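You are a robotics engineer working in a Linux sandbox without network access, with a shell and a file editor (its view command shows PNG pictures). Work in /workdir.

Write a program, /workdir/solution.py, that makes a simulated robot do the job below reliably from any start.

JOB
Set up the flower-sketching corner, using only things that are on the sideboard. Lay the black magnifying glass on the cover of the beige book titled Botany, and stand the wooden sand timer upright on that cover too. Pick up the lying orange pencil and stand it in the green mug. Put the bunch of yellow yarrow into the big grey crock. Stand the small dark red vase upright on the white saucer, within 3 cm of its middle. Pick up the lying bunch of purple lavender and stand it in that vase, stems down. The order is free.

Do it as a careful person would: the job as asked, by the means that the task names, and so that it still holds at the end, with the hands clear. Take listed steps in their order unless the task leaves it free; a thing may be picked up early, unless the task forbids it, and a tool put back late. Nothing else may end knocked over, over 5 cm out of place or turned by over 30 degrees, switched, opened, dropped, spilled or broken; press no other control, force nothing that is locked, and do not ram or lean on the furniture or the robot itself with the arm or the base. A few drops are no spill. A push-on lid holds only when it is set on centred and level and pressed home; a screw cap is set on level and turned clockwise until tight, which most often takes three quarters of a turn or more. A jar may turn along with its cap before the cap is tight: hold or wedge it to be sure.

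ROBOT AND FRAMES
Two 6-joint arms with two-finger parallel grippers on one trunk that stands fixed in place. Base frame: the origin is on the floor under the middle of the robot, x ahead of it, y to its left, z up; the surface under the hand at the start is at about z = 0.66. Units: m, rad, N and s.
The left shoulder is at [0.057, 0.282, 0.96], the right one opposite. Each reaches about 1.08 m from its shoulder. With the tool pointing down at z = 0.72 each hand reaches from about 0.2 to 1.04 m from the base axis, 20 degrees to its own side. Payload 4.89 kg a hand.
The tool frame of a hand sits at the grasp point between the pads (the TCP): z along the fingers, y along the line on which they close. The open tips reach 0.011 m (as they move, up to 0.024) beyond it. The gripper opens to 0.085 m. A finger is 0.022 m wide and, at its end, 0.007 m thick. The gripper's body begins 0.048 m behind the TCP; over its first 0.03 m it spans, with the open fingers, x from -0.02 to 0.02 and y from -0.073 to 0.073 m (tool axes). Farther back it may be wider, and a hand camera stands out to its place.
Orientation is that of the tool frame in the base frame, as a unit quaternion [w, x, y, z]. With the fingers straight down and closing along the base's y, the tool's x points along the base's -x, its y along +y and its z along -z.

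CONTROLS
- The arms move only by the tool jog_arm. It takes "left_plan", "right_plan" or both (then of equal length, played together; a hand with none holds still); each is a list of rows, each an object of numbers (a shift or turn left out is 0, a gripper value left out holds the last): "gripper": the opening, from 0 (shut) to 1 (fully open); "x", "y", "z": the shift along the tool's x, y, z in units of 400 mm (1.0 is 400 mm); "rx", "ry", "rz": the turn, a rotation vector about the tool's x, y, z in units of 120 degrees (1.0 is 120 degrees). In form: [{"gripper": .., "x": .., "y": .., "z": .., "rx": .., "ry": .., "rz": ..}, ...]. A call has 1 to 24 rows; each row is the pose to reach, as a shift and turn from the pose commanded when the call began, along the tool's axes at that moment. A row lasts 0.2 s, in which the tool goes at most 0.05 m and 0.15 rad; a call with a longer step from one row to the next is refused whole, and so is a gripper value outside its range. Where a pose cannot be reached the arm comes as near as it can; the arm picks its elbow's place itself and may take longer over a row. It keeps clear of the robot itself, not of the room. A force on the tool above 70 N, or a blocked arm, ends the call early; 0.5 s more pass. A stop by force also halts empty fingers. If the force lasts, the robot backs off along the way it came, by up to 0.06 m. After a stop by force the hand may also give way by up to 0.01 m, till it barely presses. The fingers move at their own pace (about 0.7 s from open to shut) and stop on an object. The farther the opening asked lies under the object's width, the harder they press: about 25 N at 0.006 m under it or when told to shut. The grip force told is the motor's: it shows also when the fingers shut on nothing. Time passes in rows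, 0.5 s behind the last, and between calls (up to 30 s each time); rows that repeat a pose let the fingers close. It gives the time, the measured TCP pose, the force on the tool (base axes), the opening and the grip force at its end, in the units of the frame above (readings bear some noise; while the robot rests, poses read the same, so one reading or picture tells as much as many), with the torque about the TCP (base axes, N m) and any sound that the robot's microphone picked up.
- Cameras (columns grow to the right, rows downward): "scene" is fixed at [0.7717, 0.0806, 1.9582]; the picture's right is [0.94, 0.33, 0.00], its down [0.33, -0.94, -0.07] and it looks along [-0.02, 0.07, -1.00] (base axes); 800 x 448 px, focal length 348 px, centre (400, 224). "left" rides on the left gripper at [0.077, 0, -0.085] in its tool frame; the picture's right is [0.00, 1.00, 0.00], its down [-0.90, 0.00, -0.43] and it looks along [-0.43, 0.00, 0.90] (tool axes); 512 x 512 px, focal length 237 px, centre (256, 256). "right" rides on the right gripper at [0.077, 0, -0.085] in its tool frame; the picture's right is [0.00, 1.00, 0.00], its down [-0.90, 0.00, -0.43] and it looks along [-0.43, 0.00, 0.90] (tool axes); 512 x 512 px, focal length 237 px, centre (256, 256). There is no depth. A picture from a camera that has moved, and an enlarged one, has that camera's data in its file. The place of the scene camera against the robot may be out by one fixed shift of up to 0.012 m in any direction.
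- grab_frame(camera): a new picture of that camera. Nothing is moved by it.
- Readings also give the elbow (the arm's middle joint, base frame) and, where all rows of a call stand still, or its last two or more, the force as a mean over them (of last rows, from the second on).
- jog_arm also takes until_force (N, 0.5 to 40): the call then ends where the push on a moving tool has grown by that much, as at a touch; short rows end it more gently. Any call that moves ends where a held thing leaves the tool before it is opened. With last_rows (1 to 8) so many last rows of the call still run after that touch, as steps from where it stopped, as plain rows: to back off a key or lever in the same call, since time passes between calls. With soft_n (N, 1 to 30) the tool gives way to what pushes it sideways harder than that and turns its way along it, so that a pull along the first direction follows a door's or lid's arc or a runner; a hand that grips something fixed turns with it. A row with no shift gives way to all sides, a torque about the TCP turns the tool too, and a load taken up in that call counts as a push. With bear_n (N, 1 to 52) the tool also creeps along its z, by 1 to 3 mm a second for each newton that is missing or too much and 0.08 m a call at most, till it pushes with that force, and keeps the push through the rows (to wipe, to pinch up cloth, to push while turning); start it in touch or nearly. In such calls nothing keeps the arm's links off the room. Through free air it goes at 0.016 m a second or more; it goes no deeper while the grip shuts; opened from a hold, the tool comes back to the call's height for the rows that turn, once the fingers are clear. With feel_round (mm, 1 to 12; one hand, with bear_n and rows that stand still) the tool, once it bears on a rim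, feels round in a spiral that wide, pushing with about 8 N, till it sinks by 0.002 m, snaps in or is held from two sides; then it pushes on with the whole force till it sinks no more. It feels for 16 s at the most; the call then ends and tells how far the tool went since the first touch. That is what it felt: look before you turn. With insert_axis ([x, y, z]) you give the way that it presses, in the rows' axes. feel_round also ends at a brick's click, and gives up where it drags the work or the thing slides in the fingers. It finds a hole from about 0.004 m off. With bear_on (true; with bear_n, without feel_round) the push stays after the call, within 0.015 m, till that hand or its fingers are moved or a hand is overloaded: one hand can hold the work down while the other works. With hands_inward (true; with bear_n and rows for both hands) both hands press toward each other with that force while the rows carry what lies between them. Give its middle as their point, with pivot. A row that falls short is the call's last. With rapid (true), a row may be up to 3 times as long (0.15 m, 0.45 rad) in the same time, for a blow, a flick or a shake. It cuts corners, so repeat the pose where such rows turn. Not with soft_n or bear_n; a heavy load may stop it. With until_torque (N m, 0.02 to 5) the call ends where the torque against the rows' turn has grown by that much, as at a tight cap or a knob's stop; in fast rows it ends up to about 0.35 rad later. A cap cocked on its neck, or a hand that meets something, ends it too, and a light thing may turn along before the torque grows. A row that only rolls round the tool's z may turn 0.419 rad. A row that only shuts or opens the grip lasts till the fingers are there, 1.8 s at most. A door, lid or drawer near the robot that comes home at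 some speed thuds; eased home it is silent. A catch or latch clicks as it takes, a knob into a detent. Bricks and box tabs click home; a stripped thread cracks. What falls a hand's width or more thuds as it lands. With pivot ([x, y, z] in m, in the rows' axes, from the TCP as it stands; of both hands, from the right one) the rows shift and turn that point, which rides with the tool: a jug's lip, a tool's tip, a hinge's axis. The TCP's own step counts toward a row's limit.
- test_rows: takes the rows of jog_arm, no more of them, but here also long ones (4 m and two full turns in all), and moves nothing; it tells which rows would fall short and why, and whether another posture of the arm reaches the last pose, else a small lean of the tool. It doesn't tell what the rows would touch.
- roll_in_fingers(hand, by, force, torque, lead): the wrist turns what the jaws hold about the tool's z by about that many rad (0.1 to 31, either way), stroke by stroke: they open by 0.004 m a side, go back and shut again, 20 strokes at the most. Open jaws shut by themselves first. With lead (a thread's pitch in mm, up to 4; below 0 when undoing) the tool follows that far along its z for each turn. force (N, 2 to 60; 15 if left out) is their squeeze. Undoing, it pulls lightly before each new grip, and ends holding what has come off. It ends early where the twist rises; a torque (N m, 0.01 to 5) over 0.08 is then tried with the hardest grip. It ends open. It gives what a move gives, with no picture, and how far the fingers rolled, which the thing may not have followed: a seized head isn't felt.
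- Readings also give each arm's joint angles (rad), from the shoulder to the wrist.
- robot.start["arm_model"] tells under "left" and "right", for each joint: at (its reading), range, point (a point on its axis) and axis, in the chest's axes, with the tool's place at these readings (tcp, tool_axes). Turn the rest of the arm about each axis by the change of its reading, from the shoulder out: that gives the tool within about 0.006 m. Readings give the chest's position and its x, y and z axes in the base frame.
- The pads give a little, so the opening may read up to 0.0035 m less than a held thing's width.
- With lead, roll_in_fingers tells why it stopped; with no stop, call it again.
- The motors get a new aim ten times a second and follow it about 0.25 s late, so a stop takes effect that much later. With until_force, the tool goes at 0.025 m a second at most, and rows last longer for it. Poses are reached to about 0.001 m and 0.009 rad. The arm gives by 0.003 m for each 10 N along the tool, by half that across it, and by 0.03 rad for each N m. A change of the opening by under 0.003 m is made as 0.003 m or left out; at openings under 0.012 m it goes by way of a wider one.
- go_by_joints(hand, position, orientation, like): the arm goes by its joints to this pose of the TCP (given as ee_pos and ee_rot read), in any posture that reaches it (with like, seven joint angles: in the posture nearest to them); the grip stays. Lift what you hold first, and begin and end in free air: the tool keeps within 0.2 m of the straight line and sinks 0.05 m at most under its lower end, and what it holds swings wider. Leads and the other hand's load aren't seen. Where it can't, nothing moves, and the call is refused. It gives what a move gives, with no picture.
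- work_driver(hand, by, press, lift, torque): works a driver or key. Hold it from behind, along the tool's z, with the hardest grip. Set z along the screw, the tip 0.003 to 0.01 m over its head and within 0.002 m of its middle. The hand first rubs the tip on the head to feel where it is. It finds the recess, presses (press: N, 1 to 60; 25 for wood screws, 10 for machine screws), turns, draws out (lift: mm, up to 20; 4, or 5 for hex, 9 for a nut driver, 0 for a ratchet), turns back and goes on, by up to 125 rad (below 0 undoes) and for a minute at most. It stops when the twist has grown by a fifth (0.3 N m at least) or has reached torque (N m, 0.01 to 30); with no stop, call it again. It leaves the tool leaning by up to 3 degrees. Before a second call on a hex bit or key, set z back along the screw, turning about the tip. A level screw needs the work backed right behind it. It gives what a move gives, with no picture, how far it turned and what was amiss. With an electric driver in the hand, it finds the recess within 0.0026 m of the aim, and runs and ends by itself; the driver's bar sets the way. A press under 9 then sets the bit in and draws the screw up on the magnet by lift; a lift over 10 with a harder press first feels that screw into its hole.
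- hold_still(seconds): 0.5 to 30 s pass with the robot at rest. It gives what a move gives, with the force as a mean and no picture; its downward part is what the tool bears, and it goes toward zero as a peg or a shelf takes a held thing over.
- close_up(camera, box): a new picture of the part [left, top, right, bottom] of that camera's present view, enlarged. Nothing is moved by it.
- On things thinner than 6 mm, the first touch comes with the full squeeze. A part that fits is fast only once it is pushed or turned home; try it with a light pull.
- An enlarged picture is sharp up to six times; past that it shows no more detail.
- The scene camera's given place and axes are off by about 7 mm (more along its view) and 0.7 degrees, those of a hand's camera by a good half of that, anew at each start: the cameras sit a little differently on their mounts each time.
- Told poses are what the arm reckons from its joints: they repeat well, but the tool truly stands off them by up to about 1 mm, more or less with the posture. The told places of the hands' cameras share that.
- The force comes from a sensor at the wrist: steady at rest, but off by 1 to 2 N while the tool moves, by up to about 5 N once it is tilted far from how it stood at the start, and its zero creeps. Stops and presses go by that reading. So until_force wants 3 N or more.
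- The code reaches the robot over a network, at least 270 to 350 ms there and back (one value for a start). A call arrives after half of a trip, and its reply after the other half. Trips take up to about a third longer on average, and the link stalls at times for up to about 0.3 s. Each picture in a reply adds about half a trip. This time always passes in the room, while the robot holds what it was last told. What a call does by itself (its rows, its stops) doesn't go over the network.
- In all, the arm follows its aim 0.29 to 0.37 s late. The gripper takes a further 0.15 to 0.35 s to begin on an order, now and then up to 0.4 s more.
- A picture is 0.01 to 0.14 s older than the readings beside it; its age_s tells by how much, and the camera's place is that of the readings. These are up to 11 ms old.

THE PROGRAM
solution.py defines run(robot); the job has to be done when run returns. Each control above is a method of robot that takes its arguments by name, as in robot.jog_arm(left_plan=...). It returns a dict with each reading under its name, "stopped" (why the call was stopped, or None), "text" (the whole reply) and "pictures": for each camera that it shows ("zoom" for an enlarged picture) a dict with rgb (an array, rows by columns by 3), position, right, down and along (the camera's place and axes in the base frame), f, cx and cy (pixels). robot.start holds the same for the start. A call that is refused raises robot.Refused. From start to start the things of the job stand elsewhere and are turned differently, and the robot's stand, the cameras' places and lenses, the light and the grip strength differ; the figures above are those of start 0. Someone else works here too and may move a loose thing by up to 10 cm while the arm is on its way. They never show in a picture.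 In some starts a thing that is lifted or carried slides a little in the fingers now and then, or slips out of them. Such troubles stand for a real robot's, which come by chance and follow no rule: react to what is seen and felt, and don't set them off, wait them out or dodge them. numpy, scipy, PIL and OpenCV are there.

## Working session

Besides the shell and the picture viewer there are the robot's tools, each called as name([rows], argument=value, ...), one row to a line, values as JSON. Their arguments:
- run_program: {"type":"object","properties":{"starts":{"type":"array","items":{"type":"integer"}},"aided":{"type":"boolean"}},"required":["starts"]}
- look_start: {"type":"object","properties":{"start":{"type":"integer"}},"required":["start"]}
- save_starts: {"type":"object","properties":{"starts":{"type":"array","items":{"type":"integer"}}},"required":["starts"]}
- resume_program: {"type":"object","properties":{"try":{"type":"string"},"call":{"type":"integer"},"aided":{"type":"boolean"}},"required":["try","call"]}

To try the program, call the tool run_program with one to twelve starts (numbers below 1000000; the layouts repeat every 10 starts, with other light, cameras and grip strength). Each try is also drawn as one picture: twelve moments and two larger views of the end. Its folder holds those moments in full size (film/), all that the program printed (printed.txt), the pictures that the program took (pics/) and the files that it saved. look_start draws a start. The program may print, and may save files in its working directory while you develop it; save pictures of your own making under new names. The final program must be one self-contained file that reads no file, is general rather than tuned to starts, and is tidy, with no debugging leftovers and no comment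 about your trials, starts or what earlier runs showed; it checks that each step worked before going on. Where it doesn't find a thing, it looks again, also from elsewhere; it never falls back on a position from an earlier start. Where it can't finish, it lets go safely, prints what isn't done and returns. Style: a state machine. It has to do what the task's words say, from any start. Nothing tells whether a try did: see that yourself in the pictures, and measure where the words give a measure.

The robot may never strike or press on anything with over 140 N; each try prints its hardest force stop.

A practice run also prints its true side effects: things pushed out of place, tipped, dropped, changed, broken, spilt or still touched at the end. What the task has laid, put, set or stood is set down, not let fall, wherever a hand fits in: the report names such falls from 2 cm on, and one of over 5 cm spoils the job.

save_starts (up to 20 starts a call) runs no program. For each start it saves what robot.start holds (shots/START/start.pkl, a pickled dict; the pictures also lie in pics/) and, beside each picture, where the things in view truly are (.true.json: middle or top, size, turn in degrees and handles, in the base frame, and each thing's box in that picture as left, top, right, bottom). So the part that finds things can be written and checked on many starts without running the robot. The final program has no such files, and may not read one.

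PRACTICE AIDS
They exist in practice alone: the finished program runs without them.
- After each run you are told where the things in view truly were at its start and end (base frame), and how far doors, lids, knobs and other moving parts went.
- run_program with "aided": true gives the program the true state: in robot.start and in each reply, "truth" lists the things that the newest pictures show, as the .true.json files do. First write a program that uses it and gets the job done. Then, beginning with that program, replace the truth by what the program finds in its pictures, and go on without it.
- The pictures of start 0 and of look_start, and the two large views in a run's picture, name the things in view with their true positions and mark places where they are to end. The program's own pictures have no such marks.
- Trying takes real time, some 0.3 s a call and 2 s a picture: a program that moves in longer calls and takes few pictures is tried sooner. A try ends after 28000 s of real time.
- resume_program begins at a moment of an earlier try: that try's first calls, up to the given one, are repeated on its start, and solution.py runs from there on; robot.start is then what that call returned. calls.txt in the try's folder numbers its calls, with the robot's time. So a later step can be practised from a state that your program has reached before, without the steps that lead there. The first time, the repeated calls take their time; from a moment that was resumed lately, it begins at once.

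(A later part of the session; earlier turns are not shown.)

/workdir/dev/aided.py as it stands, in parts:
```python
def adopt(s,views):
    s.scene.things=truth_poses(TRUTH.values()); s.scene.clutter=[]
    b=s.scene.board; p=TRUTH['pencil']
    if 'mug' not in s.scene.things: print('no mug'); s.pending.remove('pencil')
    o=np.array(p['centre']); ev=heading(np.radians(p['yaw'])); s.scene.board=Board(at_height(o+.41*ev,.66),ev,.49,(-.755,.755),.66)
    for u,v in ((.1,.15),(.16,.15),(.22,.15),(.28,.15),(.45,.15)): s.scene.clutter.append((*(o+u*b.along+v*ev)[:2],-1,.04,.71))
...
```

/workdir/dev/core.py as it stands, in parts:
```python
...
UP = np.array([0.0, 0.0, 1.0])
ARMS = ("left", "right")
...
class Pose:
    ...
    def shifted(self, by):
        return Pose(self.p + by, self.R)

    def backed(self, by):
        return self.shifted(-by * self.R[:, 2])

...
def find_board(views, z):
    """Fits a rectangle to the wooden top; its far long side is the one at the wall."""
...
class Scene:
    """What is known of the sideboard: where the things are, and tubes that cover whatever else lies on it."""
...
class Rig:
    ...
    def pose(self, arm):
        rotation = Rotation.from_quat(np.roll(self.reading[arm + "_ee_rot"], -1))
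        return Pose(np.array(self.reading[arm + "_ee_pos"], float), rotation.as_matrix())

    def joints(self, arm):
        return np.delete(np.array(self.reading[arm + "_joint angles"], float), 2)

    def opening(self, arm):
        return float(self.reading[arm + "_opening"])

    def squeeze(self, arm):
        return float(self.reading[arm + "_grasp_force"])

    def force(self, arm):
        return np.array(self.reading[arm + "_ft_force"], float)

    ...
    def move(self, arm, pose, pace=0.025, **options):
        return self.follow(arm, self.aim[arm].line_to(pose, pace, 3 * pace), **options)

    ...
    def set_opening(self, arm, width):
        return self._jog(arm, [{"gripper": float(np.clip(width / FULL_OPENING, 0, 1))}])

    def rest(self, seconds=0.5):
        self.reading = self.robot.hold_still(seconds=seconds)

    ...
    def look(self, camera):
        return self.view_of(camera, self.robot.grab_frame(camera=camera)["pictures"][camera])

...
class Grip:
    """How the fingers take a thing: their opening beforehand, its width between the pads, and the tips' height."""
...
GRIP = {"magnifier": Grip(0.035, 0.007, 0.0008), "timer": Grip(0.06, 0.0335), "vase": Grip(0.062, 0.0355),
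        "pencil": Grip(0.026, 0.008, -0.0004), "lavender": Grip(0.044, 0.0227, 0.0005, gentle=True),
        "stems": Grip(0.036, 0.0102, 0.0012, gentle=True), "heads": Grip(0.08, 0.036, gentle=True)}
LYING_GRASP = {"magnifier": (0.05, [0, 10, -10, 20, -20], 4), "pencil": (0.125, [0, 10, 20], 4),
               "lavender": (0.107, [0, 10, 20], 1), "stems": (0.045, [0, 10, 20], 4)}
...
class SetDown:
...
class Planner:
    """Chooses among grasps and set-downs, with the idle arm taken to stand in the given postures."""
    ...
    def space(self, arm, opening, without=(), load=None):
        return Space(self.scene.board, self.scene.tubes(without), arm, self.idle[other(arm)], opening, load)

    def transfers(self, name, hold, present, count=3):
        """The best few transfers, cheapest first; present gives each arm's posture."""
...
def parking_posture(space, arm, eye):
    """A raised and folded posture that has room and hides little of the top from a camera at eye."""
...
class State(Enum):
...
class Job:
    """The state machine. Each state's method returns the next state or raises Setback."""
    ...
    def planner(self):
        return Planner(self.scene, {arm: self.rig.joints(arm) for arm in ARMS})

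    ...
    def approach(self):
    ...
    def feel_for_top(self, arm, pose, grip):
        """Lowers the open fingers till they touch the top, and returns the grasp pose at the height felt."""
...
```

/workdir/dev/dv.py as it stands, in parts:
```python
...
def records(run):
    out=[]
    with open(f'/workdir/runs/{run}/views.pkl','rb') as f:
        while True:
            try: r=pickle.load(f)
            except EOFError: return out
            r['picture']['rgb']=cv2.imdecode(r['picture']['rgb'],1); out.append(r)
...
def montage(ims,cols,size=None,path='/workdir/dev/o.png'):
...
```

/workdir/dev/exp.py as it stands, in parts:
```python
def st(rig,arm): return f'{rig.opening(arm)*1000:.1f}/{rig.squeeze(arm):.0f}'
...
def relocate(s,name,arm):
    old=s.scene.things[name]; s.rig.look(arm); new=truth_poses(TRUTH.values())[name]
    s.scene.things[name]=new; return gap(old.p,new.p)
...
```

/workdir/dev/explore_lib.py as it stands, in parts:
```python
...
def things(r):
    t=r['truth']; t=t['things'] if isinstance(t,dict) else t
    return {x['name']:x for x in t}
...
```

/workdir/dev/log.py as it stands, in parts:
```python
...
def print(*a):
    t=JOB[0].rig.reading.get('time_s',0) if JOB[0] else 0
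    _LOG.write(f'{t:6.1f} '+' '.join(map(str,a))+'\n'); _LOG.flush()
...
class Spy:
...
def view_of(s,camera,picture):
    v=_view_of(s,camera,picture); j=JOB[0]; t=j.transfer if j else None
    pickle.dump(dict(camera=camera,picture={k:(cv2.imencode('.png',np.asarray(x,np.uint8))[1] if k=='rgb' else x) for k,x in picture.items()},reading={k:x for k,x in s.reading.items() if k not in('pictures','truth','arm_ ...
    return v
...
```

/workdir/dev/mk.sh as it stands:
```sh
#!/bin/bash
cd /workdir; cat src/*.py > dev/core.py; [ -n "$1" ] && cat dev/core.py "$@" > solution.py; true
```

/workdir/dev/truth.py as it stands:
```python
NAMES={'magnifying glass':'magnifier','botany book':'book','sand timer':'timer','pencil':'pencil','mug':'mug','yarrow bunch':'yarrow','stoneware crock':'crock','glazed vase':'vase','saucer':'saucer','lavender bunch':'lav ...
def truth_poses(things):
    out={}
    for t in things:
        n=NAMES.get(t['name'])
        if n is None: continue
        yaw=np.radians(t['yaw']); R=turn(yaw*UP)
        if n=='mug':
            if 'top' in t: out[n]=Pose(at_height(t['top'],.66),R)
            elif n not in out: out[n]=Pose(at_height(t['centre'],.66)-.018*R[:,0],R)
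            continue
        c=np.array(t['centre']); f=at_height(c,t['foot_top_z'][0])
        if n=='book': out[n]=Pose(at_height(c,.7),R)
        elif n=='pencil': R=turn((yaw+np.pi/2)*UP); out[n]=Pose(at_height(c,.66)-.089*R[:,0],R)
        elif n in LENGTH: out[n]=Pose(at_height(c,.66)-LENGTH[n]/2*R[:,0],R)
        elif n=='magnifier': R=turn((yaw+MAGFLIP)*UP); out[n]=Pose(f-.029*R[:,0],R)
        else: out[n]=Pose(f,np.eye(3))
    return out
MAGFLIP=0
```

```bash
cd /workdir; for k in 20 22 24 25 28; do echo "-- $k"; grep -h RESULT runs/019_start$k/log.txt | cut -c1-230; done; grep -h "ODD" runs/019_start22/log.txt | grep -v "changed by as" | cut -c1-160
```

```text
-- 20
   0.0 RESULT no plan lavender 0.14 0
  24.2 RESULT lavender left 0.14 20 LOST stopped in row 2 (le 26.0:22.9/15 |
  86.6 RESULT lavender left 0.15 10 held 28.0:31.9/16 | 31.9/16 31.9/16 31.9/16 off [ 0.  4. -0.] tilt 89
 113.2 RESULT lavender left 0.136 10 LOST stopped in row 9 (le 25.0:25.2/1 21.9:24.1/7 | 24.1/7
 145.3 RESULT yarrow left 0.07 10 LOST stopped in row 1 (le 20.9:21.2/0 17.9:18.0/0 14.8:15.1/0 11.8:12.5/35 |
 218.0 RESULT yarrow left 0.085 0 held 16.7:15.7/1 13.7:15.7/0 10.6:11.9/3 9.2:11.3/12 | 11.6/6 11.3/5 11.3/4 off [ 9. -1.  3.] tilt 86
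 240.9 RESULT yarrow left 0.1 10 LOST stopped in row 1 (le 40.0:40.3/0 37.0:37.1/0 33.9:32.8/24 |
 305.0 RESULT yarrow left 0.12 10 held 41.9:42.3/1 38.9:39.1/0! 38.9:39.7/0 35.8:38.0/6 | 38.0/6 37.7/6 37.7/6 off [ 5. -7.  5.] tilt 91
-- 22
  86.8 RESULT lavender right 0.14 0 held 18.5:22.8/9! 18.5:18.4/2 17.1:18.4/3 15.7:18.0/6 | 18.0/7 18.0/6 18.0/6 off [ 1.  0. -4.] tilt 89
 160.2 RESULT lavender left 0.14 20 held 26.0:26.4/0 22.9:25.2/7 | 25.2/7 25.2/7 25.2/8 off [ 1.  1. -1.] tilt 88
 216.4 RESULT lavender left 0.15 10 held 28.0:31.6/13 | 31.6/13 31.6/12 31.6/13 off [ 0.  3. -1.] tilt 89
 272.8 RESULT lavender left 0.136 10 held 25.0:25.6/0 21.9:23.6/6 | 23.6/7 23.6/7 23.6/7 off [0. 0. 0.] tilt 88
 344.3 RESULT yarrow left 0.07 10 held 17.9:18.0/0 14.8:14.9/0 11.8:13.2/2 10.4:11.5/23 | 11.5/3 11.5/2 11.5/3 off [-21.   1. -38.] tilt 13
 409.9 RESULT yarrow left 0.085 0 LOST stopped in row 1 (le 19.8:19.6/0 16.7:15.6/2 15.3:15.6/1 12.3:14.9/10 | 14.9/10 14.4/9 14.9/7 off [ 2. -5.  5.] tilt 91
 468.4 RESULT yarrow left 0.1 10 held 40.0:40.0/0 37.0:37.2/0 33.9:34.8/1 30.9:33.1/8 | 33.1/8 33.1/9 33.1/8 off [-0. -7.  6.] tilt 91
 535.4 RESULT yarrow left 0.12 10 held 41.9:43.2/1 38.9:39.1/0 35.8:37.2/4 34.4:36.7/9 | 36.4/5 36.4/5 36.4/6 off [ 5. -6.  5.] tilt 91
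-- 24
   0.0 RESULT no plan lavender 0.14 0
  31.2 RESULT lavender left 0.14 20 LOST stopped in row 4 (le 26.0:27.6/4 24.6:27.2/5 23.2:26.8/9 |
 100.2 RESULT lavender left 0.15 10 held 28.0:28.4/0 24.9:25.2/0 21.9:22.4/0 18.8:21.2/7 | 21.2/7 21.2/7 21.2/7 off [-1.  1. -5.] tilt 88
 169.8 RESULT lavender left 0.136 10 held 25.0:26.0/4 23.6:25.6/4 22.2:25.2/8 | 25.2/8 25.2/8 25.2/8 off [2. 0. 1.] tilt 87
 233.3 RESULT yarrow left 0.07 10 held 17.9:18.4/0 14.8:15.2/0 11.8:13.2/4 10.4:13.2/6 | 13.2/6 13.2/6 13.2/6 off [ 1. -1.  6.] tilt 91
 285.7 RESULT yarrow right 0.085 0 LOST stopped in row 24 (r 22.8:23.2/0 19.8:20.8/1 16.7:16.8/0 13.7:16.4/6 | 14.4/1
 289.4 RESULT gone
 289.4 RESULT gone
-- 25
   0.0 RESULT no plan lavender 0.14 0
  26.3 RESULT lavender left 0.14 20 LOST stopped in row 4 (le 26.0:27.3/5 24.6:25.7/6 |
  92.1 RESULT lavender left 0.15 10 held 28.0:32.4/20 | 32.4/20 32.4/19 32.4/19 off [-0.  4. -1.] tilt 89
 158.3 RESULT lavender left 0.136 10 held 25.0:25.7/1 21.9:24.6/7 | 24.6/7 24.6/8 24.6/8 off [-0.  0. -0.] tilt 88
 228.3 RESULT yarrow left 0.07 10 held 17.9:17.5/0 14.8:14.4/0 11.8:13.7/4 10.4:13.3/10 | 13.3/9 13.3/10 13.3/10 off [-0. -1.  6.] tilt 91
 306.7 RESULT yarrow left 0.085 0 held 16.7:16.8/0 13.7:22.2/0! 13.7:14.0/2 10.6:13.3/10 | 13.3/10 13.3/10 13.3/10 off [ 5. -3.  5.] tilt 91
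 400.0 RESULT yarrow left 0.1 10 held 20.6:20.3/5 19.2:19.9/1! 19.2:19.9/1 16.1:21.1/13! | 15.6/0 15.6/0 15.6/0 off [-207.   94.  185.] tilt 1
 425.0 RESULT yarrow left 0.12 10 LOST stopped in row 1 (le 48.0:49.1/4 46.6:47.2/20 |
-- 28
   0.0 RESULT no plan lavender 0.14 0
   0.0 RESULT no plan lavender 0.14 20
   0.0 RESULT no plan lavender 0.15 10
   0.0 RESULT no plan lavender 0.136 10
  63.4 RESULT yarrow left 0.07 10 held 17.9:17.6/0 14.8:14.7/0 11.8:13.6/4 10.4:13.1/8 | 13.1/6 13.1/7 13.1/7 off [ 1. -1.  3.] tilt 87
 148.0 RESULT yarrow right 0.085 0 LOST stopped in row 15 (r 22.8:23.2/0 19.8:20.3/1 16.7:16.8/1 13.7:16.0/8 | 16.0/8 14.4/3 14.4/3 off [  4.  -1. -15.] tilt 46
 175.2 RESULT fail ('yarrow', 'stems', 0.1, 10) a finger landed on something
 200.6 RESULT yarrow left 0.12 10 LOST stopped in row 4 (le 48.0:49.6/3 46.6:49.3/4 45.2:48.3/7 |
  20.1    ODD jog_arm ['stopped in row 1 (right hand): the held thing left the tool']
  22.7    ODD jog_arm ['stopped in row 1 (right hand): the held thing left the tool']
  29.3    ODD jog_arm ['stopped in row 1 (right hand): the held thing left the tool']
 408.8    ODD jog_arm ['stopped in row 1 (left hand): the held thing left the tool']
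```

View /workdir/runs/019_start22/film.png

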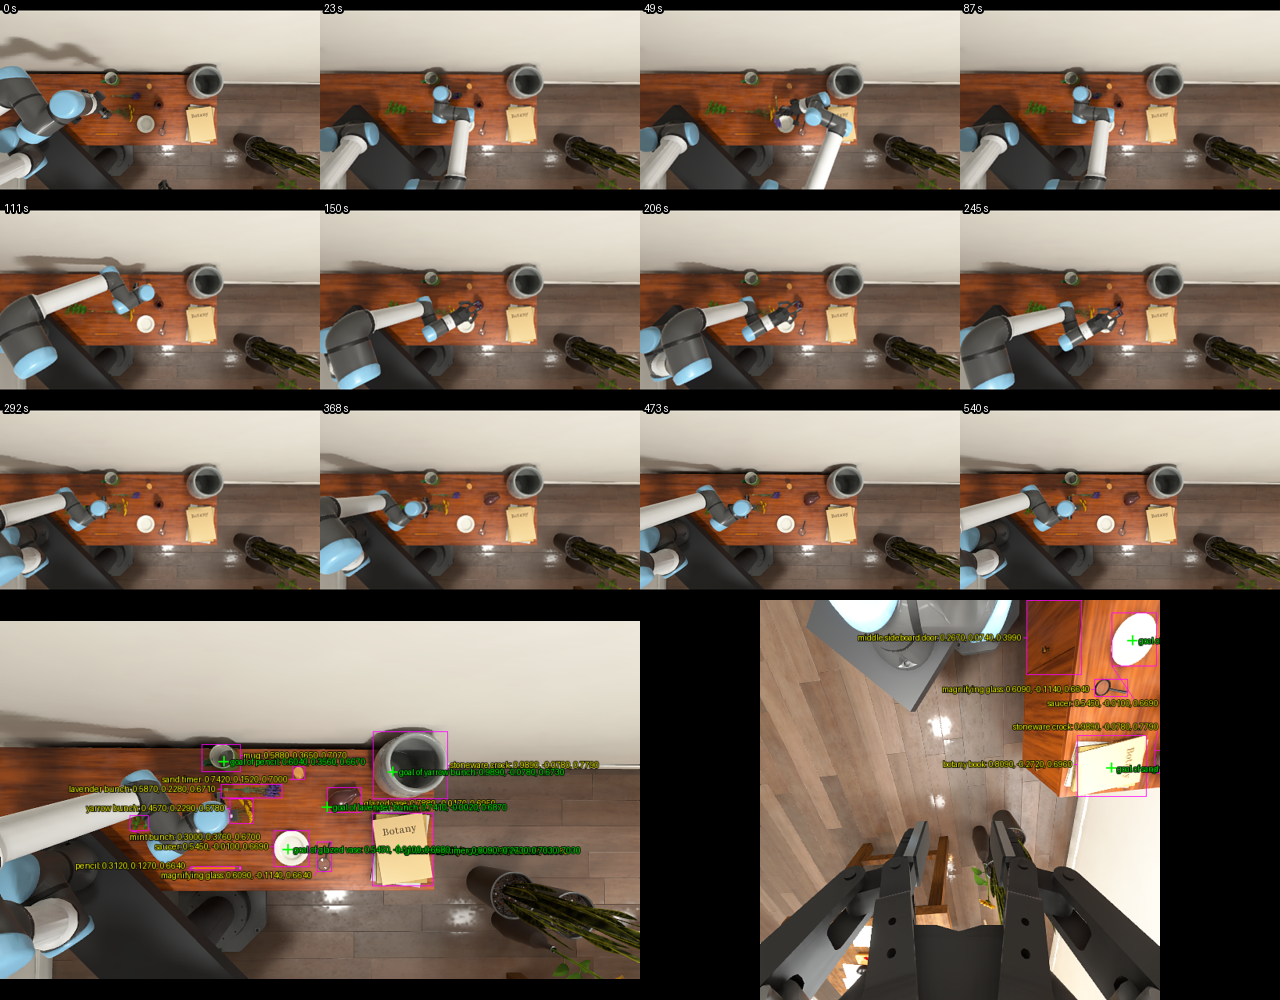

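```bash
cd /workdir; head -22 runs/019_start20/calls.txt | tr '\n' ';'; echo; head -30 runs/019_start20/log.txt | cut -c1-200
cat > /tmp/a.py <<'E'
exec(open('/workdir/dev/dv.py').read())
R=records('019_start20')
ims=[r['picture']['rgb'] for r in R if r['camera']!='scene'][2:10]
montage(ims,4,(480,480))
E
python /tmp/a.py
```

```text
1 4.3 s jog_arm;2 6.1 s jog_arm;3 11.8 s jog_arm;4 13.4 s jog_arm;5 13.7 s grab_frame;6 15.4 s jog_arm;7 15.8 s grab_frame;8 18.5 s jog_arm;9 20.5 s jog_arm;10 21.6 s jog_arm;11 23.2 s jog_arm;12 24.2 s jog_arm;13 25.9 s jog_arm;14 27.7 s jog_arm;15 28.1 s grab_frame;16 28.6 s grab_frame;17 30.6 s jog_arm;18 32.2 s jog_arm;19 32.5 s grab_frame;20 34.2 s jog_arm;21 34.6 s grab_frame;22 37.5 s jog_arm;
   0.0 RESULT no plan lavender 0.14 0
  13.4  end approach lavender ([0.525, 0.402, 0.671], 161.0, 2) cpu 0.1
  18.5    ODD jog_arm ['stopped in row 5 (left hand): the force on the tool changed by as much as was asked']
  20.5 touch error 0.0015 [-0.5  0.8  0.3]
  23.2    ODD jog_arm ['stopped in row 2 (left hand): the held thing left the tool']
  24.2 RESULT lavender left 0.14 20 LOST stopped in row 2 (le 26.0:22.9/15 |
  32.2  end approach lavender ([0.525, 0.401, 0.671], 161.0, 2) cpu 0.1
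  37.5    ODD jog_arm ['stopped in row 5 (left hand): the force on the tool changed by as much as was asked']
  39.4 touch error 0.0014 [0.5 0.3 0.3]
  86.6 RESULT lavender left 0.15 10 held 28.0:31.9/16 | 31.9/16 31.9/16 31.9/16 off [ 0.  4. -0.] tilt 89
  94.2  end approach lavender ([0.522, 0.396, 0.671], 160.0, 2) cpu 0.1
  99.4    ODD jog_arm ['stopped in row 5 (left hand): the force on the tool changed by as much as was asked']
 101.2 touch error 0.0017 [ 0.4 -0.2 -0.2]
 110.7    ODD jog_arm ['stopped in row 9 (left hand): the held thing left the tool']
 113.2 RESULT lavender left 0.136 10 LOST stopped in row 9 (le 25.0:25.2/1 21.9:24.1/7 | 24.1/7
 126.8  end approach yarrow ([0.435, 0.211, 0.678], -49.0, 1) cpu 0.1
 131.9    ODD jog_arm ['stopped in row 5 (left hand): the force on the tool changed by as much as was asked']
 133.8 touch error 0.0017 [ 0.3 -0.7  0.7]
 144.4    ODD jog_arm ['stopped in row 1 (left hand): the held thing left the tool']
 145.3 RESULT yarrow left 0.07 10 LOST stopped in row 1 (le 20.9:21.2/0 17.9:18.0/0 14.8:15.1/0 11.8:12.5/35 |
 155.6  end approach yarrow ([0.434, 0.21, 0.678], -49.0, 1) cpu 0.1
 160.9    ODD jog_arm ['stopped in row 5 (left hand): the force on the tool changed by as much as was asked']
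 162.8 touch error 0.0018 [-0.1 -0.3  0.7]
 218.0 RESULT yarrow left 0.085 0 held 16.7:15.7/1 13.7:15.7/0 10.6:11.9/3 9.2:11.3/12 | 11.6/6 11.3/5 11.3/4 off [ 9. -1.  3.] tilt 86
 226.1  end approach yarrow ([0.438, 0.203, 0.678], -50.0, 1) cpu 0.0
 231.2    ODD jog_arm ['stopped in row 6 (left hand): the force on the tool changed by as much as was asked']
 233.3 touch error 0.0014 [0.2 0.5 2.1]
 239.8    ODD jog_arm ['stopped in row 1 (left hand): the held thing left the tool']
 240.9 RESULT yarrow left 0.1 10 LOST stopped in row 1 (le 40.0:40.3/0 37.0:37.1/0 33.9:32.8/24 |
 248.8  end approach yarrow ([0.433, 0.196, 0.678], -45.0, 1) cpu 0.0
```

View /workdir/dev/o.png

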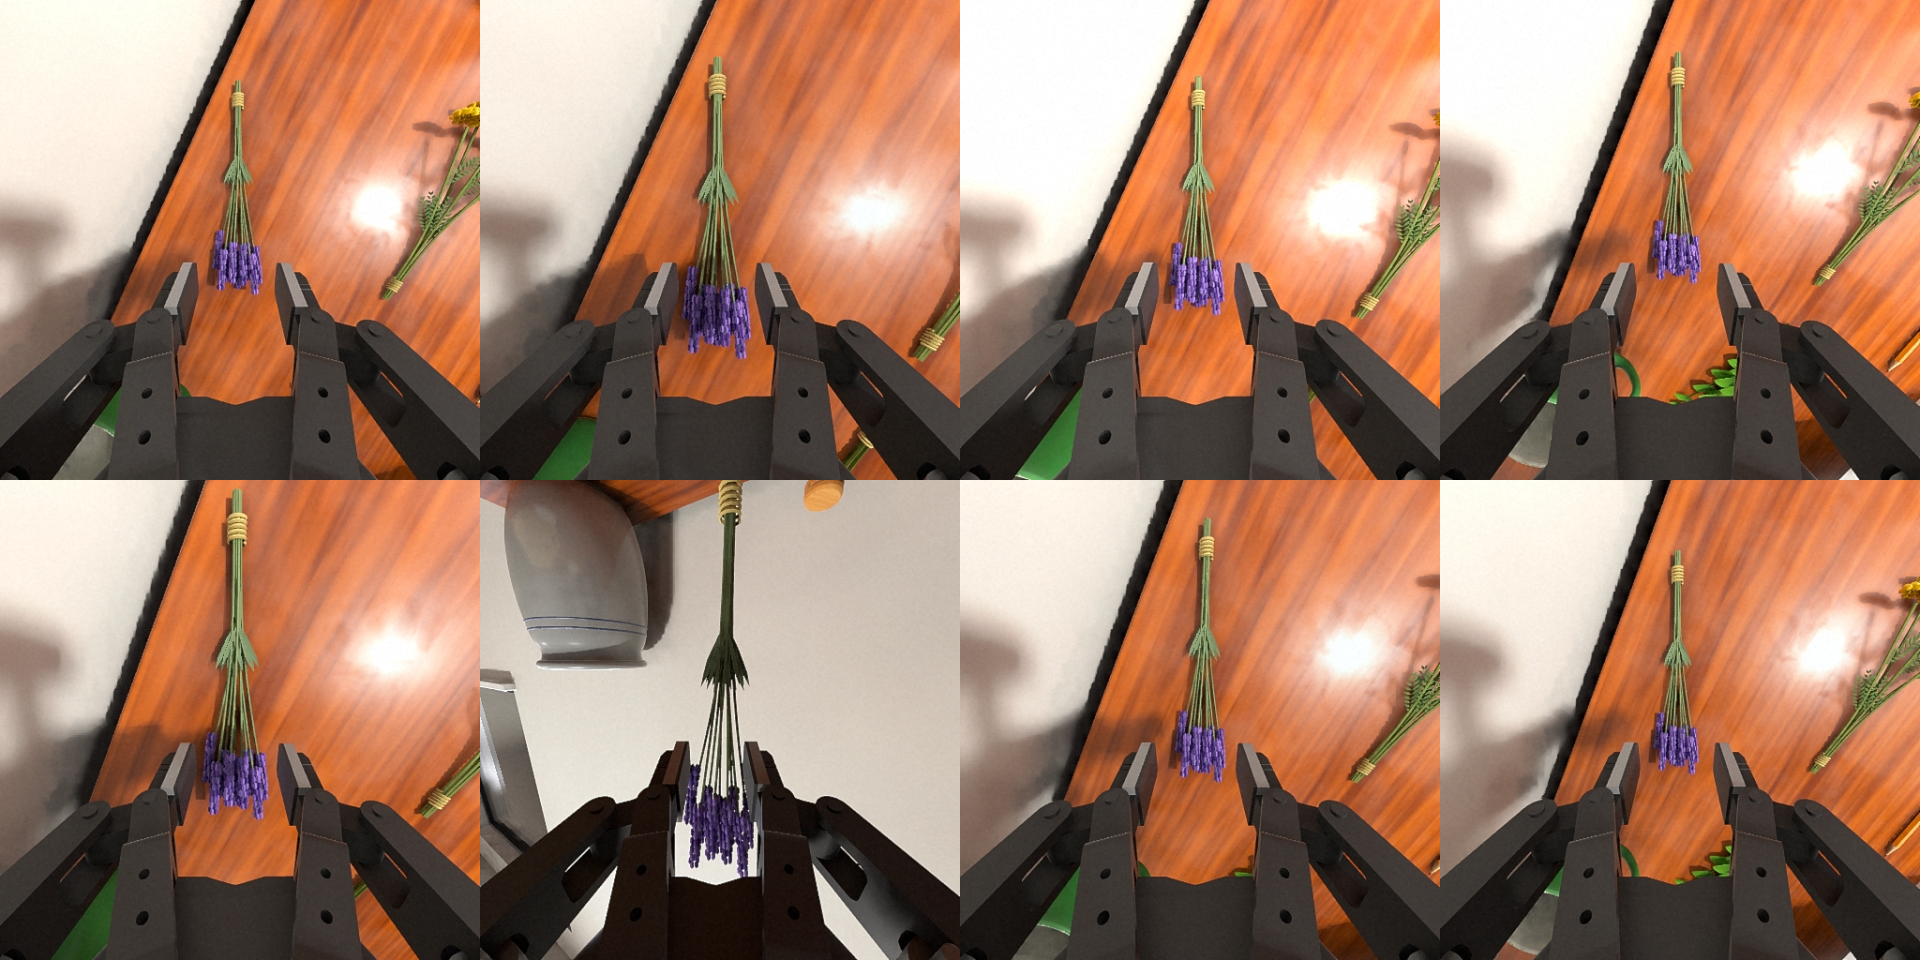

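```bash
cd /workdir; cat > dev/exp2.py <<'E'
def run(robot):
    s=JOB[0]=Job(Spy(robot)); rig=s.rig; arm='left'
    def show(tag): print(tag,f'{rig.opening(arm)*1000:.1f}/{rig.squeeze(arm):.1f}',rig.force(arm),rig.reading[arm+'_moment'],rig.pose(arm).p,TRUTH['lavender bunch']['centre'],TRUTH['lavender bunch']['yaw'])
    def pic(): rig.look(arm)
    pic(); show('start')
    rig.set_opening(arm,.026); pic(); show('closed'); print(rig.reading['text'][:900])
    rig.rest(1); show('rest')
    p=rig.pose(arm)
    for k in (.002,.005,.015,.04):
        rig.move(arm,p.shifted(k*UP),.005); pic(); show(f'up {k}')
E
bash dev/mk.sh dev/truth.py dev/log.py dev/aided.py dev/exp2.py
```

```text
(no output)
```

resume_program(try="019_start20", call=9, aided=true)

```text
start 20: the program ran to its end; ended at 34 s after 12 calls; force stops 0; side effects: cut lavender is still touched; picture: runs/020_start20/film.png
truly, at the start (base frame, m): magnifying glass middle [0.772, 0.004, 0.664], turned 54.0 degrees; botany book middle [0.773, -0.237, 0.696], turned -36.0 degrees; sand timer middle [0.727, 0.198, 0.7], turned 89.0 degrees; pencil middle [0.276, 0.162, 0.664], turned 45.0 degrees; mug top [0.371, 0.572, 0.667], turned -111.0 degrees; yarrow bunch middle [0.435, 0.211, 0.678], turned -49.0 degrees; stoneware crock middle [0.969, -0.066, 0.779], turned 126.0 degrees; glazed vase middle [0.616, 0.067, 0.715], turned 80.0 degrees; saucer middle [0.489, -0.094, 0.669], turned -133.0 degrees; lavender bunch middle [0.525, 0.402, 0.671], turned 161.0 degrees; red vase top [0.616, 0.067, 0.665], turned 80.0 degrees
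truly, at the end (base frame, m): magnifying glass middle [0.772, 0.004, 0.664], turned 54.0 degrees; botany book middle [0.773, -0.237, 0.696], turned -36.0 degrees; sand timer middle [0.727, 0.198, 0.7], turned 89.0 degrees; pencil middle [0.276, 0.162, 0.664], turned 45.0 degrees; yarrow bunch middle [0.435, 0.211, 0.678], turned -49.0 degrees; stoneware crock middle [0.969, -0.066, 0.779], turned 126.0 degrees; glazed vase middle [0.616, 0.067, 0.715], turned 80.0 degrees; saucer middle [0.489, -0.094, 0.669], turned -133.0 degrees; lavender bunch middle [0.526, 0.401, 0.711], turned 161.0 degrees; mug middle [0.365, 0.555, 0.707], turned -111.0 degrees; mint bunch middle [0.264, 0.411, 0.67], turned 127.0 degrees
```

```bash
cd /workdir; cat runs/020_start20/log.txt | cut -c1-220; cat > /tmp/a.py <<'E'
exec(open('/workdir/dev/dv.py').read())
R=records('020_start20')
montage([r['picture']['rgb'][100:420,96:416] for r in R],3,(480,480))
E
python /tmp/a.py
```

```text
  20.5 start 44.4/0.1 [-0.5  0.8  0.3] [-0.1, -0.08, -0.03] [0.4961 0.4123 0.6848] [0.525, 0.402, 0.671] 161.0
  22.8 closed 28.1/5.4 [-1.7 -0.1  5.6] [-0.06, -0.01, -0.03] [0.4958 0.4124 0.6862] [0.525, 0.401, 0.671] 161.0
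  22.8 time_s: 22.8
left_ee_pos: [0.4958, 0.4124, 0.6862]
left_ee_rot: [0.029, 0.971, -0.163, 0.171]
left_ft_force: [-1.7, -0.1, 5.6]
left_mean force: [-1.49, 0.18, 3.7]
left_moment: [-0.06, -0.01, -0.03]
left_opening: 0.0281
left_grasp_force: 5.4
left_joint angles: [-0.438, 0.728, 0.0, 2.534, 3.519, 1.33, 2.402]
left_elbow: [0.3189, 0.5329, 1.2769]
right_ee_pos: [0.3182, -0.5291, 1.2691]
right_ee_rot: [0.0, 0.435, 0.9, 0.001]
right_ft_force: [0.4, 0.1, 0.3]
right_mean force: [0.17, 0.09, 0.02]
right_moment: [-0.02, 0.05, -0.01]
right_opening: 0.0853
right_grasp_force: 0.0
right_joint angles: [-0.899, -0.499, 0.0, 1.599, 1.101, 1.569, 0.002]
right_elbow: [-0.0612, -0.2559, 1.333]
left joints allow a turn about the tool's z of: [5.411, -0.524]
chest position: [-0.0001, -0.0, 0.9599]
chest axes: [[1.0, 0.0, 0.0001], [0.0, 1.0, 0.0001], [-0.0001, -0.0001, 1.0]]
  25.2 rest 28.1/5.6 [-1.9  0.   5.7] [-0.06, -0.03, -0.01] [0.4958 0.4124 0.6862] [0.525, 0.401, 0.671] 161.0
  26.4 up 0.002 27.5/4.6 [ 0.4 -0.1  0. ] [0.01, 0.05, -0.01] [0.4956 0.4121 0.6881] [0.525, 0.401, 0.673] 161.0
  28.0 up 0.005 27.5/4.8 [-0.3 -0.2 -0.8] [0.02, -0.07, 0.0] [0.4956 0.4126 0.6911] [0.525, 0.401, 0.676] 161.0
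  30.2 up 0.015 27.5/5.5 [-0.5 -0.5 -0.6] [0.07, -0.09, 0.0] [0.4955 0.4123 0.7008] [0.525, 0.401, 0.686] 161.0
  32.9 up 0.04 27.5/4.4 [ 0.2  0.5 -0.2] [-0.05, 0.03, -0.04] [0.4958 0.4124 0.726 ] [0.526, 0.401, 0.711] 161.0
```

View /workdir/dev/o.png

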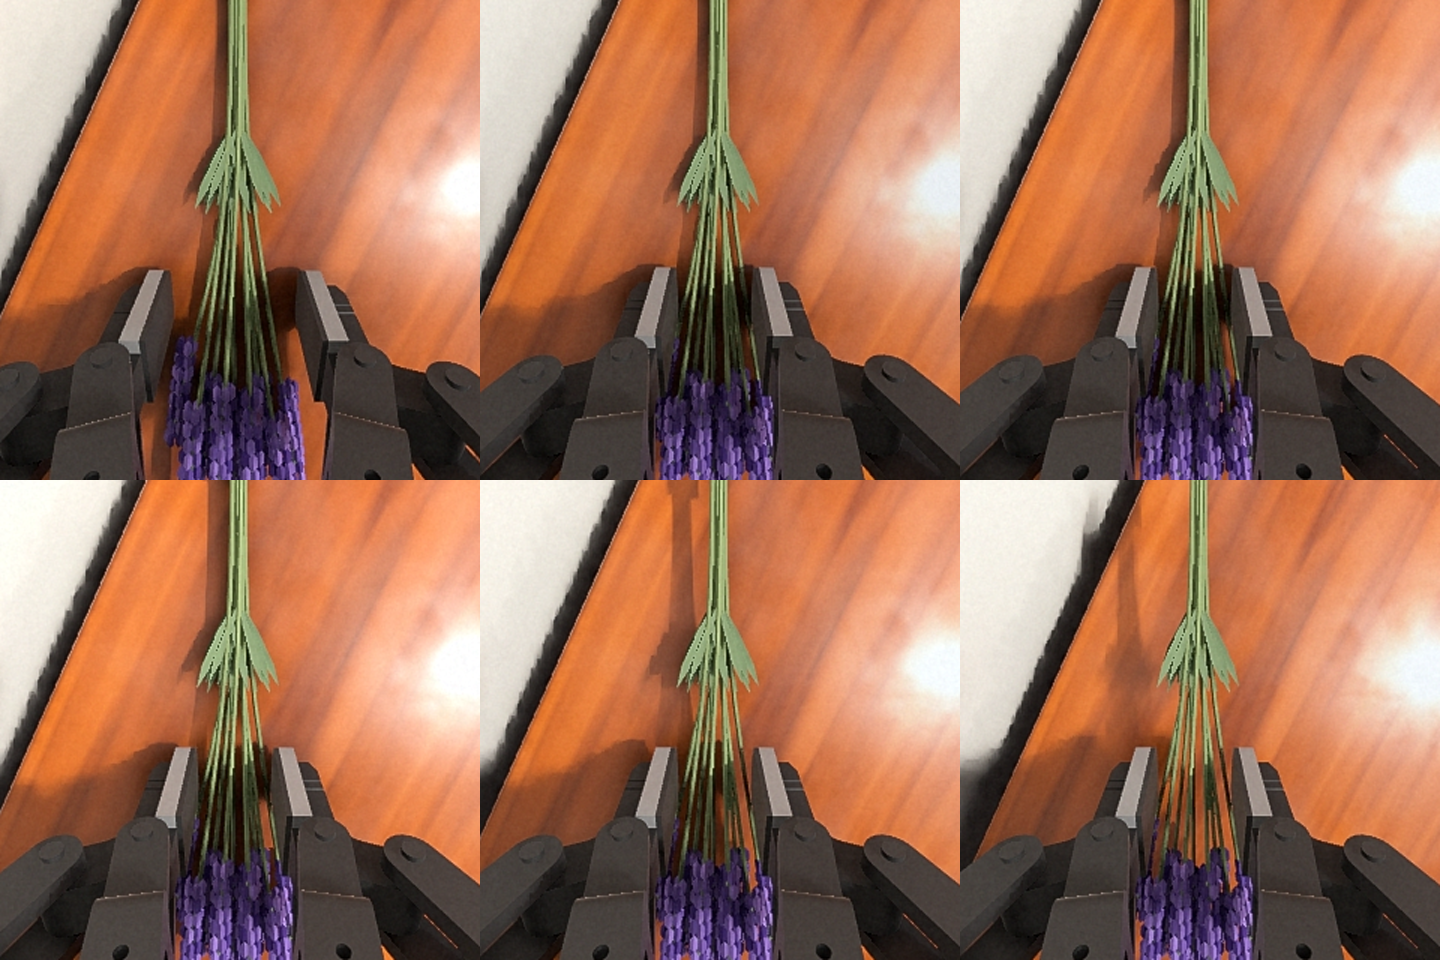

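resume_program(try="019_start20", call=10, aided=true)

```text
start 20: the program ran to its end; ended at 34 s after 12 calls; force stops 0; side effects: none; picture: runs/021_start20/film.png
truly, at the start (base frame, m): magnifying glass middle [0.772, 0.004, 0.664], turned 54.0 degrees; botany book middle [0.773, -0.237, 0.696], turned -36.0 degrees; sand timer middle [0.727, 0.198, 0.7], turned 89.0 degrees; pencil middle [0.276, 0.162, 0.664], turned 45.0 degrees; mug top [0.371, 0.572, 0.667], turned -111.0 degrees; yarrow bunch middle [0.435, 0.211, 0.678], turned -49.0 degrees; stoneware crock middle [0.969, -0.066, 0.779], turned 126.0 degrees; glazed vase middle [0.616, 0.067, 0.715], turned 80.0 degrees; saucer middle [0.489, -0.094, 0.669], turned -133.0 degrees; lavender bunch middle [0.525, 0.402, 0.671], turned 161.0 degrees; red vase top [0.616, 0.067, 0.665], turned 80.0 degrees
truly, at the end (base frame, m): magnifying glass middle [0.772, 0.004, 0.664], turned 54.0 degrees; botany book middle [0.773, -0.237, 0.696], turned -36.0 degrees; sand timer middle [0.727, 0.198, 0.7], turned 89.0 degrees; pencil middle [0.276, 0.162, 0.664], turned 45.0 degrees; yarrow bunch middle [0.435, 0.211, 0.678], turned -49.0 degrees; stoneware crock middle [0.969, -0.066, 0.779], turned 126.0 degrees; glazed vase middle [0.616, 0.067, 0.715], turned 80.0 degrees; saucer middle [0.489, -0.094, 0.669], turned -133.0 degrees; lavender bunch middle [0.525, 0.401, 0.671], turned 161.0 degrees; mug middle [0.365, 0.555, 0.707], turned -111.0 degrees; mint bunch middle [0.264, 0.411, 0.67], turned 127.0 degrees
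```

```bash
cd /workdir; grep -v "^[a-z]" runs/021_start20/log.txt | cut -c1-220
```

```text
  21.6 start 44.4/0.1 [ 0.1  0.9 -0.6] [-0.12, -0.01, -0.06] [0.4954 0.4119 0.6886] [0.525, 0.402, 0.671] 161.0
  23.9 closed 26.7/3.1 [1.2 0.9 1.1] [-0.13, -0.02, -0.06] [0.4955 0.4122 0.6892] [0.525, 0.401, 0.671] 161.0
  23.9 time_s: 23.9
  26.4 rest 26.7/3.5 [0.8 0.8 1.2] [-0.11, -0.02, -0.04] [0.4954 0.4122 0.6892] [0.525, 0.401, 0.671] 161.0
  27.5 up 0.002 25.2/0.1 [ 0.4  0.2 -1.1] [-0.02, 0.0, -0.03] [0.4952 0.4118 0.6907] [0.525, 0.401, 0.671] 161.0
  27.5    ODD jog_arm ['stopped in row 1 (left hand): the held thing left the tool']
  29.0 up 0.005 25.2/0.0 [ 0.4 -0.2 -0.8] [0.02, 0.03, -0.01] [0.4951 0.4122 0.6928] [0.525, 0.401, 0.671] 161.0
  31.0 up 0.015 25.2/0.2 [ 0.6  0.2 -0.5] [-0.02, 0.06, -0.03] [0.4955 0.4122 0.7041] [0.525, 0.401, 0.671] 161.0
  33.7 up 0.04 25.2/0.1 [ 0.2 -0.9 -1.4] [0.11, -0.04, 0.01] [0.4954 0.412  0.7292] [0.525, 0.401, 0.671] 161.0
```

```bash
cd /workdir; python - <<'E'
s=open('dev/exp.py').read()
s=s[:s.index('def run(robot)')]+'''
def squeeze(s,name,hold,at,lean,asks):
    rig=s.rig; GRIP[hold]=Grip(.034,.009,.001,gentle=True); LYING_GRASP[hold]=(at,[lean],1)
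    Planner.set_downs=lambda *a:[SetDown(0,Pose(UP,np.eye(3)),None,None,None)]
    for k in range(3):
        s.scene.things[name]=truth_poses(TRUTH.values())[name]
        ts=Planner(s.scene,s.parking).transfers(name,hold,{a:rig.joints(a) for a in ARMS},1)
        t=s.transfer=ts[0]; arm=t.arm
        if s.approach() is State.GRASP:
            pose=s.scene.things[name]@t.grasp; rig.move(arm,pose.backed(.04))
            if s.relocate(name,arm)<.004: break
            rig.move(arm,pose.backed(.11))
    pose=s.feel_for_top(arm,pose,GRIP[hold]); log=[]
    for a in asks: rig.set_opening(arm,a); log.append(f'{a*1000:.1f}:'+st(rig,arm)+f' fz {rig.force(arm)[2]}')
    rig.rest(3); log.append(st(rig,arm)); print('RESULT',name,*log)
    rig.set_opening(arm,.034); rig.move(arm,pose.backed(.08))
def run(robot):
    s=JOB[0]=Job(Spy(robot)); rig=s.rig
    views=[rig.view_of(c,robot.start['pictures'][c]) for c in ('scene',*ARMS)]
    s.scene=Scene(find_board(views,.66)); s.adopt(views)
    s.parking={a:parking_posture(s.planner().space(a,.085),a,views[0].pose.p) for a in ARMS}
    squeeze(s,'yarrow','stems',.045,0,[.012,0]); squeeze(s,'lavender','lavender',.062,0,[.012,.005])
'''
open('dev/exp2.py','w').write(s)
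E
bash dev/mk.sh dev/truth.py dev/log.py dev/aided.py dev/exp2.py
```

```text
(no output)
```

run_program(starts=[22,23,25], aided=true)

```text
start 22: the program ran to its end; ended at 49 s after 27 calls; force stops 0; side effects: cut yarrow broken; cut lavender broken; picture: runs/022_start22/film.png
truly, at the start (base frame, m): magnifying glass middle [0.609, -0.114, 0.664], turned 29.0 degrees; botany book middle [0.809, -0.272, 0.696], turned -36.0 degrees; sand timer middle [0.742, 0.152, 0.7], turned -59.0 degrees; pencil middle [0.312, 0.127, 0.664], turned 45.0 degrees; mug top [0.604, 0.356, 0.667], turned 152.0 degrees; yarrow bunch middle [0.471, 0.176, 0.678], turned -49.0 degrees; stoneware crock middle [0.989, -0.078, 0.779], turned 47.0 degrees; glazed vase middle [0.7, 0.021, 0.715], turned 92.0 degrees; saucer middle [0.545, -0.01, 0.669], turned -45.0 degrees; lavender bunch middle [0.582, 0.224, 0.671], turned -45.0 degrees; red vase top [0.7, 0.021, 0.665], turned 92.0 degrees
truly, at the end (base frame, m): magnifying glass middle [0.609, -0.114, 0.664], turned 29.0 degrees; botany book middle [0.809, -0.272, 0.696], turned -36.0 degrees; sand timer middle [0.742, 0.152, 0.7], turned -59.0 degrees; pencil middle [0.312, 0.127, 0.664], turned 45.0 degrees; mug top [0.604, 0.356, 0.667], turned 152.0 degrees; yarrow bunch middle [0.469, 0.174, 0.678], turned -51.0 degrees; stoneware crock middle [0.989, -0.078, 0.779], turned 47.0 degrees; glazed vase middle [0.7, 0.021, 0.715], turned 92.0 degrees; saucer middle [0.545, -0.01, 0.669], turned -45.0 degrees; lavender bunch middle [0.582, 0.223, 0.671], turned -47.0 degrees; red vase top [0.7, 0.021, 0.665], turned 92.0 degrees; mug middle [0.588, 0.365, 0.707], turned 152.0 degrees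; mint bunch middle [0.3, 0.376, 0.67], turned 127.0 degrees
truly, parts that move: middle sideboard door turns from 0 (shut) to 100 (open) degrees: 0 at the start, 0 to 0 on the way, 0 at the end

start 23: the program ran to its end; ended at 65 s after 30 calls; force stops 0; side effects: cut yarrow broken; picture: runs/022_start23/film.png
truly, at the start (base frame, m): magnifying glass middle [0.676, -0.169, 0.664], turned -132.0 degrees; botany book middle [0.809, -0.343, 0.696], turned -36.0 degrees; sand timer middle [0.652, -0.033, 0.7], turned -114.0 degrees; pencil middle [0.312, 0.056, 0.664], turned 45.0 degrees; mug top [0.452, 0.363, 0.667], turned 151.0 degrees; yarrow bunch middle [0.471, 0.105, 0.678], turned -49.0 degrees; stoneware crock middle [0.938, -0.148, 0.779], turned -45.0 degrees; glazed vase middle [0.779, 0.105, 0.715], turned 58.0 degrees; saucer middle [0.503, -0.156, 0.669], turned -63.0 degrees; lavender bunch middle [0.624, 0.198, 0.671], turned 127.0 degrees; red vase top [0.779, 0.105, 0.665], turned 58.0 degrees
truly, at the end (base frame, m): magnifying glass middle [0.676, -0.169, 0.664], turned -132.0 degrees; botany book middle [0.809, -0.343, 0.696], turned -36.0 degrees; sand timer middle [0.652, -0.033, 0.7], turned -114.0 degrees; pencil middle [0.312, 0.056, 0.664], turned 45.0 degrees; mug top [0.452, 0.363, 0.667], turned 151.0 degrees; yarrow bunch middle [0.47, 0.104, 0.678], turned -50.0 degrees; stoneware crock middle [0.938, -0.148, 0.779], turned -45.0 degrees; glazed vase middle [0.779, 0.105, 0.715], turned 58.0 degrees; saucer middle [0.503, -0.156, 0.669], turned -63.0 degrees; lavender bunch middle [0.626, 0.2, 0.671], turned 123.0 degrees; mug middle [0.436, 0.371, 0.707], turned 151.0 degrees; mint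 bunch middle [0.3, 0.305, 0.67], turned 127.0 degrees
truly, parts that move: middle sideboard door turns from 0 (shut) to 100 (open) degrees: 0 at the start, 0 to 0 on the way, 0 at the end

start 25: the program crashed; ended at 31 s after 14 calls; force stops 0; side effects: cut yarrow broken; picture: runs/022_start25/film.png
truly, at the start (base frame, m): magnifying glass middle [0.42, -0.177, 0.664], turned -146.0 degrees; botany book middle [0.479, -0.415, 0.696], turned -81.0 degrees; sand timer middle [0.699, -0.134, 0.7], turned -176.0 degrees; pencil middle [0.41, 0.219, 0.664], turned 0.0 degrees; mug top [0.768, 0.438, 0.667], turned 170.0 degrees; yarrow bunch middle [0.557, 0.141, 0.678], turned -94.0 degrees; stoneware crock middle [0.708, -0.368, 0.779], turned -90.0 degrees; glazed vase middle [0.597, -0.21, 0.715], turned 13.0 degrees; saucer middle [0.575, -0.063, 0.669], turned 164.0 degrees; lavender bunch middle [0.764, 0.052, 0.671], turned 115.0 degrees
truly, at the end (base frame, m): magnifying glass middle [0.42, -0.177, 0.664], turned -146.0 degrees; botany book middle [0.479, -0.415, 0.696], turned -81.0 degrees; sand timer middle [0.699, -0.134, 0.7], turned -176.0 degrees; pencil middle [0.41, 0.219, 0.664], turned 0.0 degrees; mug top [0.768, 0.438, 0.667], turned 170.0 degrees; yarrow bunch middle [0.556, 0.142, 0.678], turned -95.0 degrees; stoneware crock middle [0.708, -0.368, 0.779], turned -90.0 degrees; glazed vase middle [0.597, -0.21, 0.715], turned 13.0 degrees; saucer middle [0.575, -0.063, 0.669], turned 164.0 degrees; lavender bunch middle [0.764, 0.052, 0.671], turned 115.0 degrees; mint bunch middle [0.578, 0.404, 0.67], turned 82.0 degrees; mug middle [0.75, 0.441, 0.707], turned 170.0 degrees
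Traceback (most recent call last):
  File "solution.py", line 1480, in run
    squeeze(s,'yarrow','stems',.045,0,[.012,0]); squeeze(s,'lavender','lavender',.062,0,[.012,.005])
                                                 ~~~~~~~^^^^^^^^^^^^^^^^^^^^^^^^^^^^^^^^^^^^^^^^^^^^
  File "solution.py", line 1466, in squeeze
    t=s.transfer=ts[0]; arm=t.arm
                 ~~^^^
IndexError: list index out of range
```

```bash
cd /workdir; grep RESULT runs/022_*/log.txt | cut -c1-220
```

```text
runs/022_start22/log.txt:  23.9 RESULT yarrow 12.0:12.0/0 fz 0.3 0.0:9.2/29 fz 0.2 6.7/29
runs/022_start22/log.txt:  45.8 RESULT lavender 12.0:12.0/0 fz 0.1 5.0:6.5/17 fz 0.4 6.5/16
runs/022_start23/log.txt:  24.7 RESULT yarrow 12.0:11.7/0 fz -0.2 0.0:9.6/26 fz 0.0 8.4/26
runs/022_start23/log.txt:  61.5 RESULT lavender 12.0:11.7/0 fz 0.2 5.0:6.9/16 fz 0.3 6.9/16
runs/022_start25/log.txt:  27.0 RESULT yarrow 12.0:12.1/0 fz 0.3 0.0:9.4/32 fz 0.4 7.4/32
```

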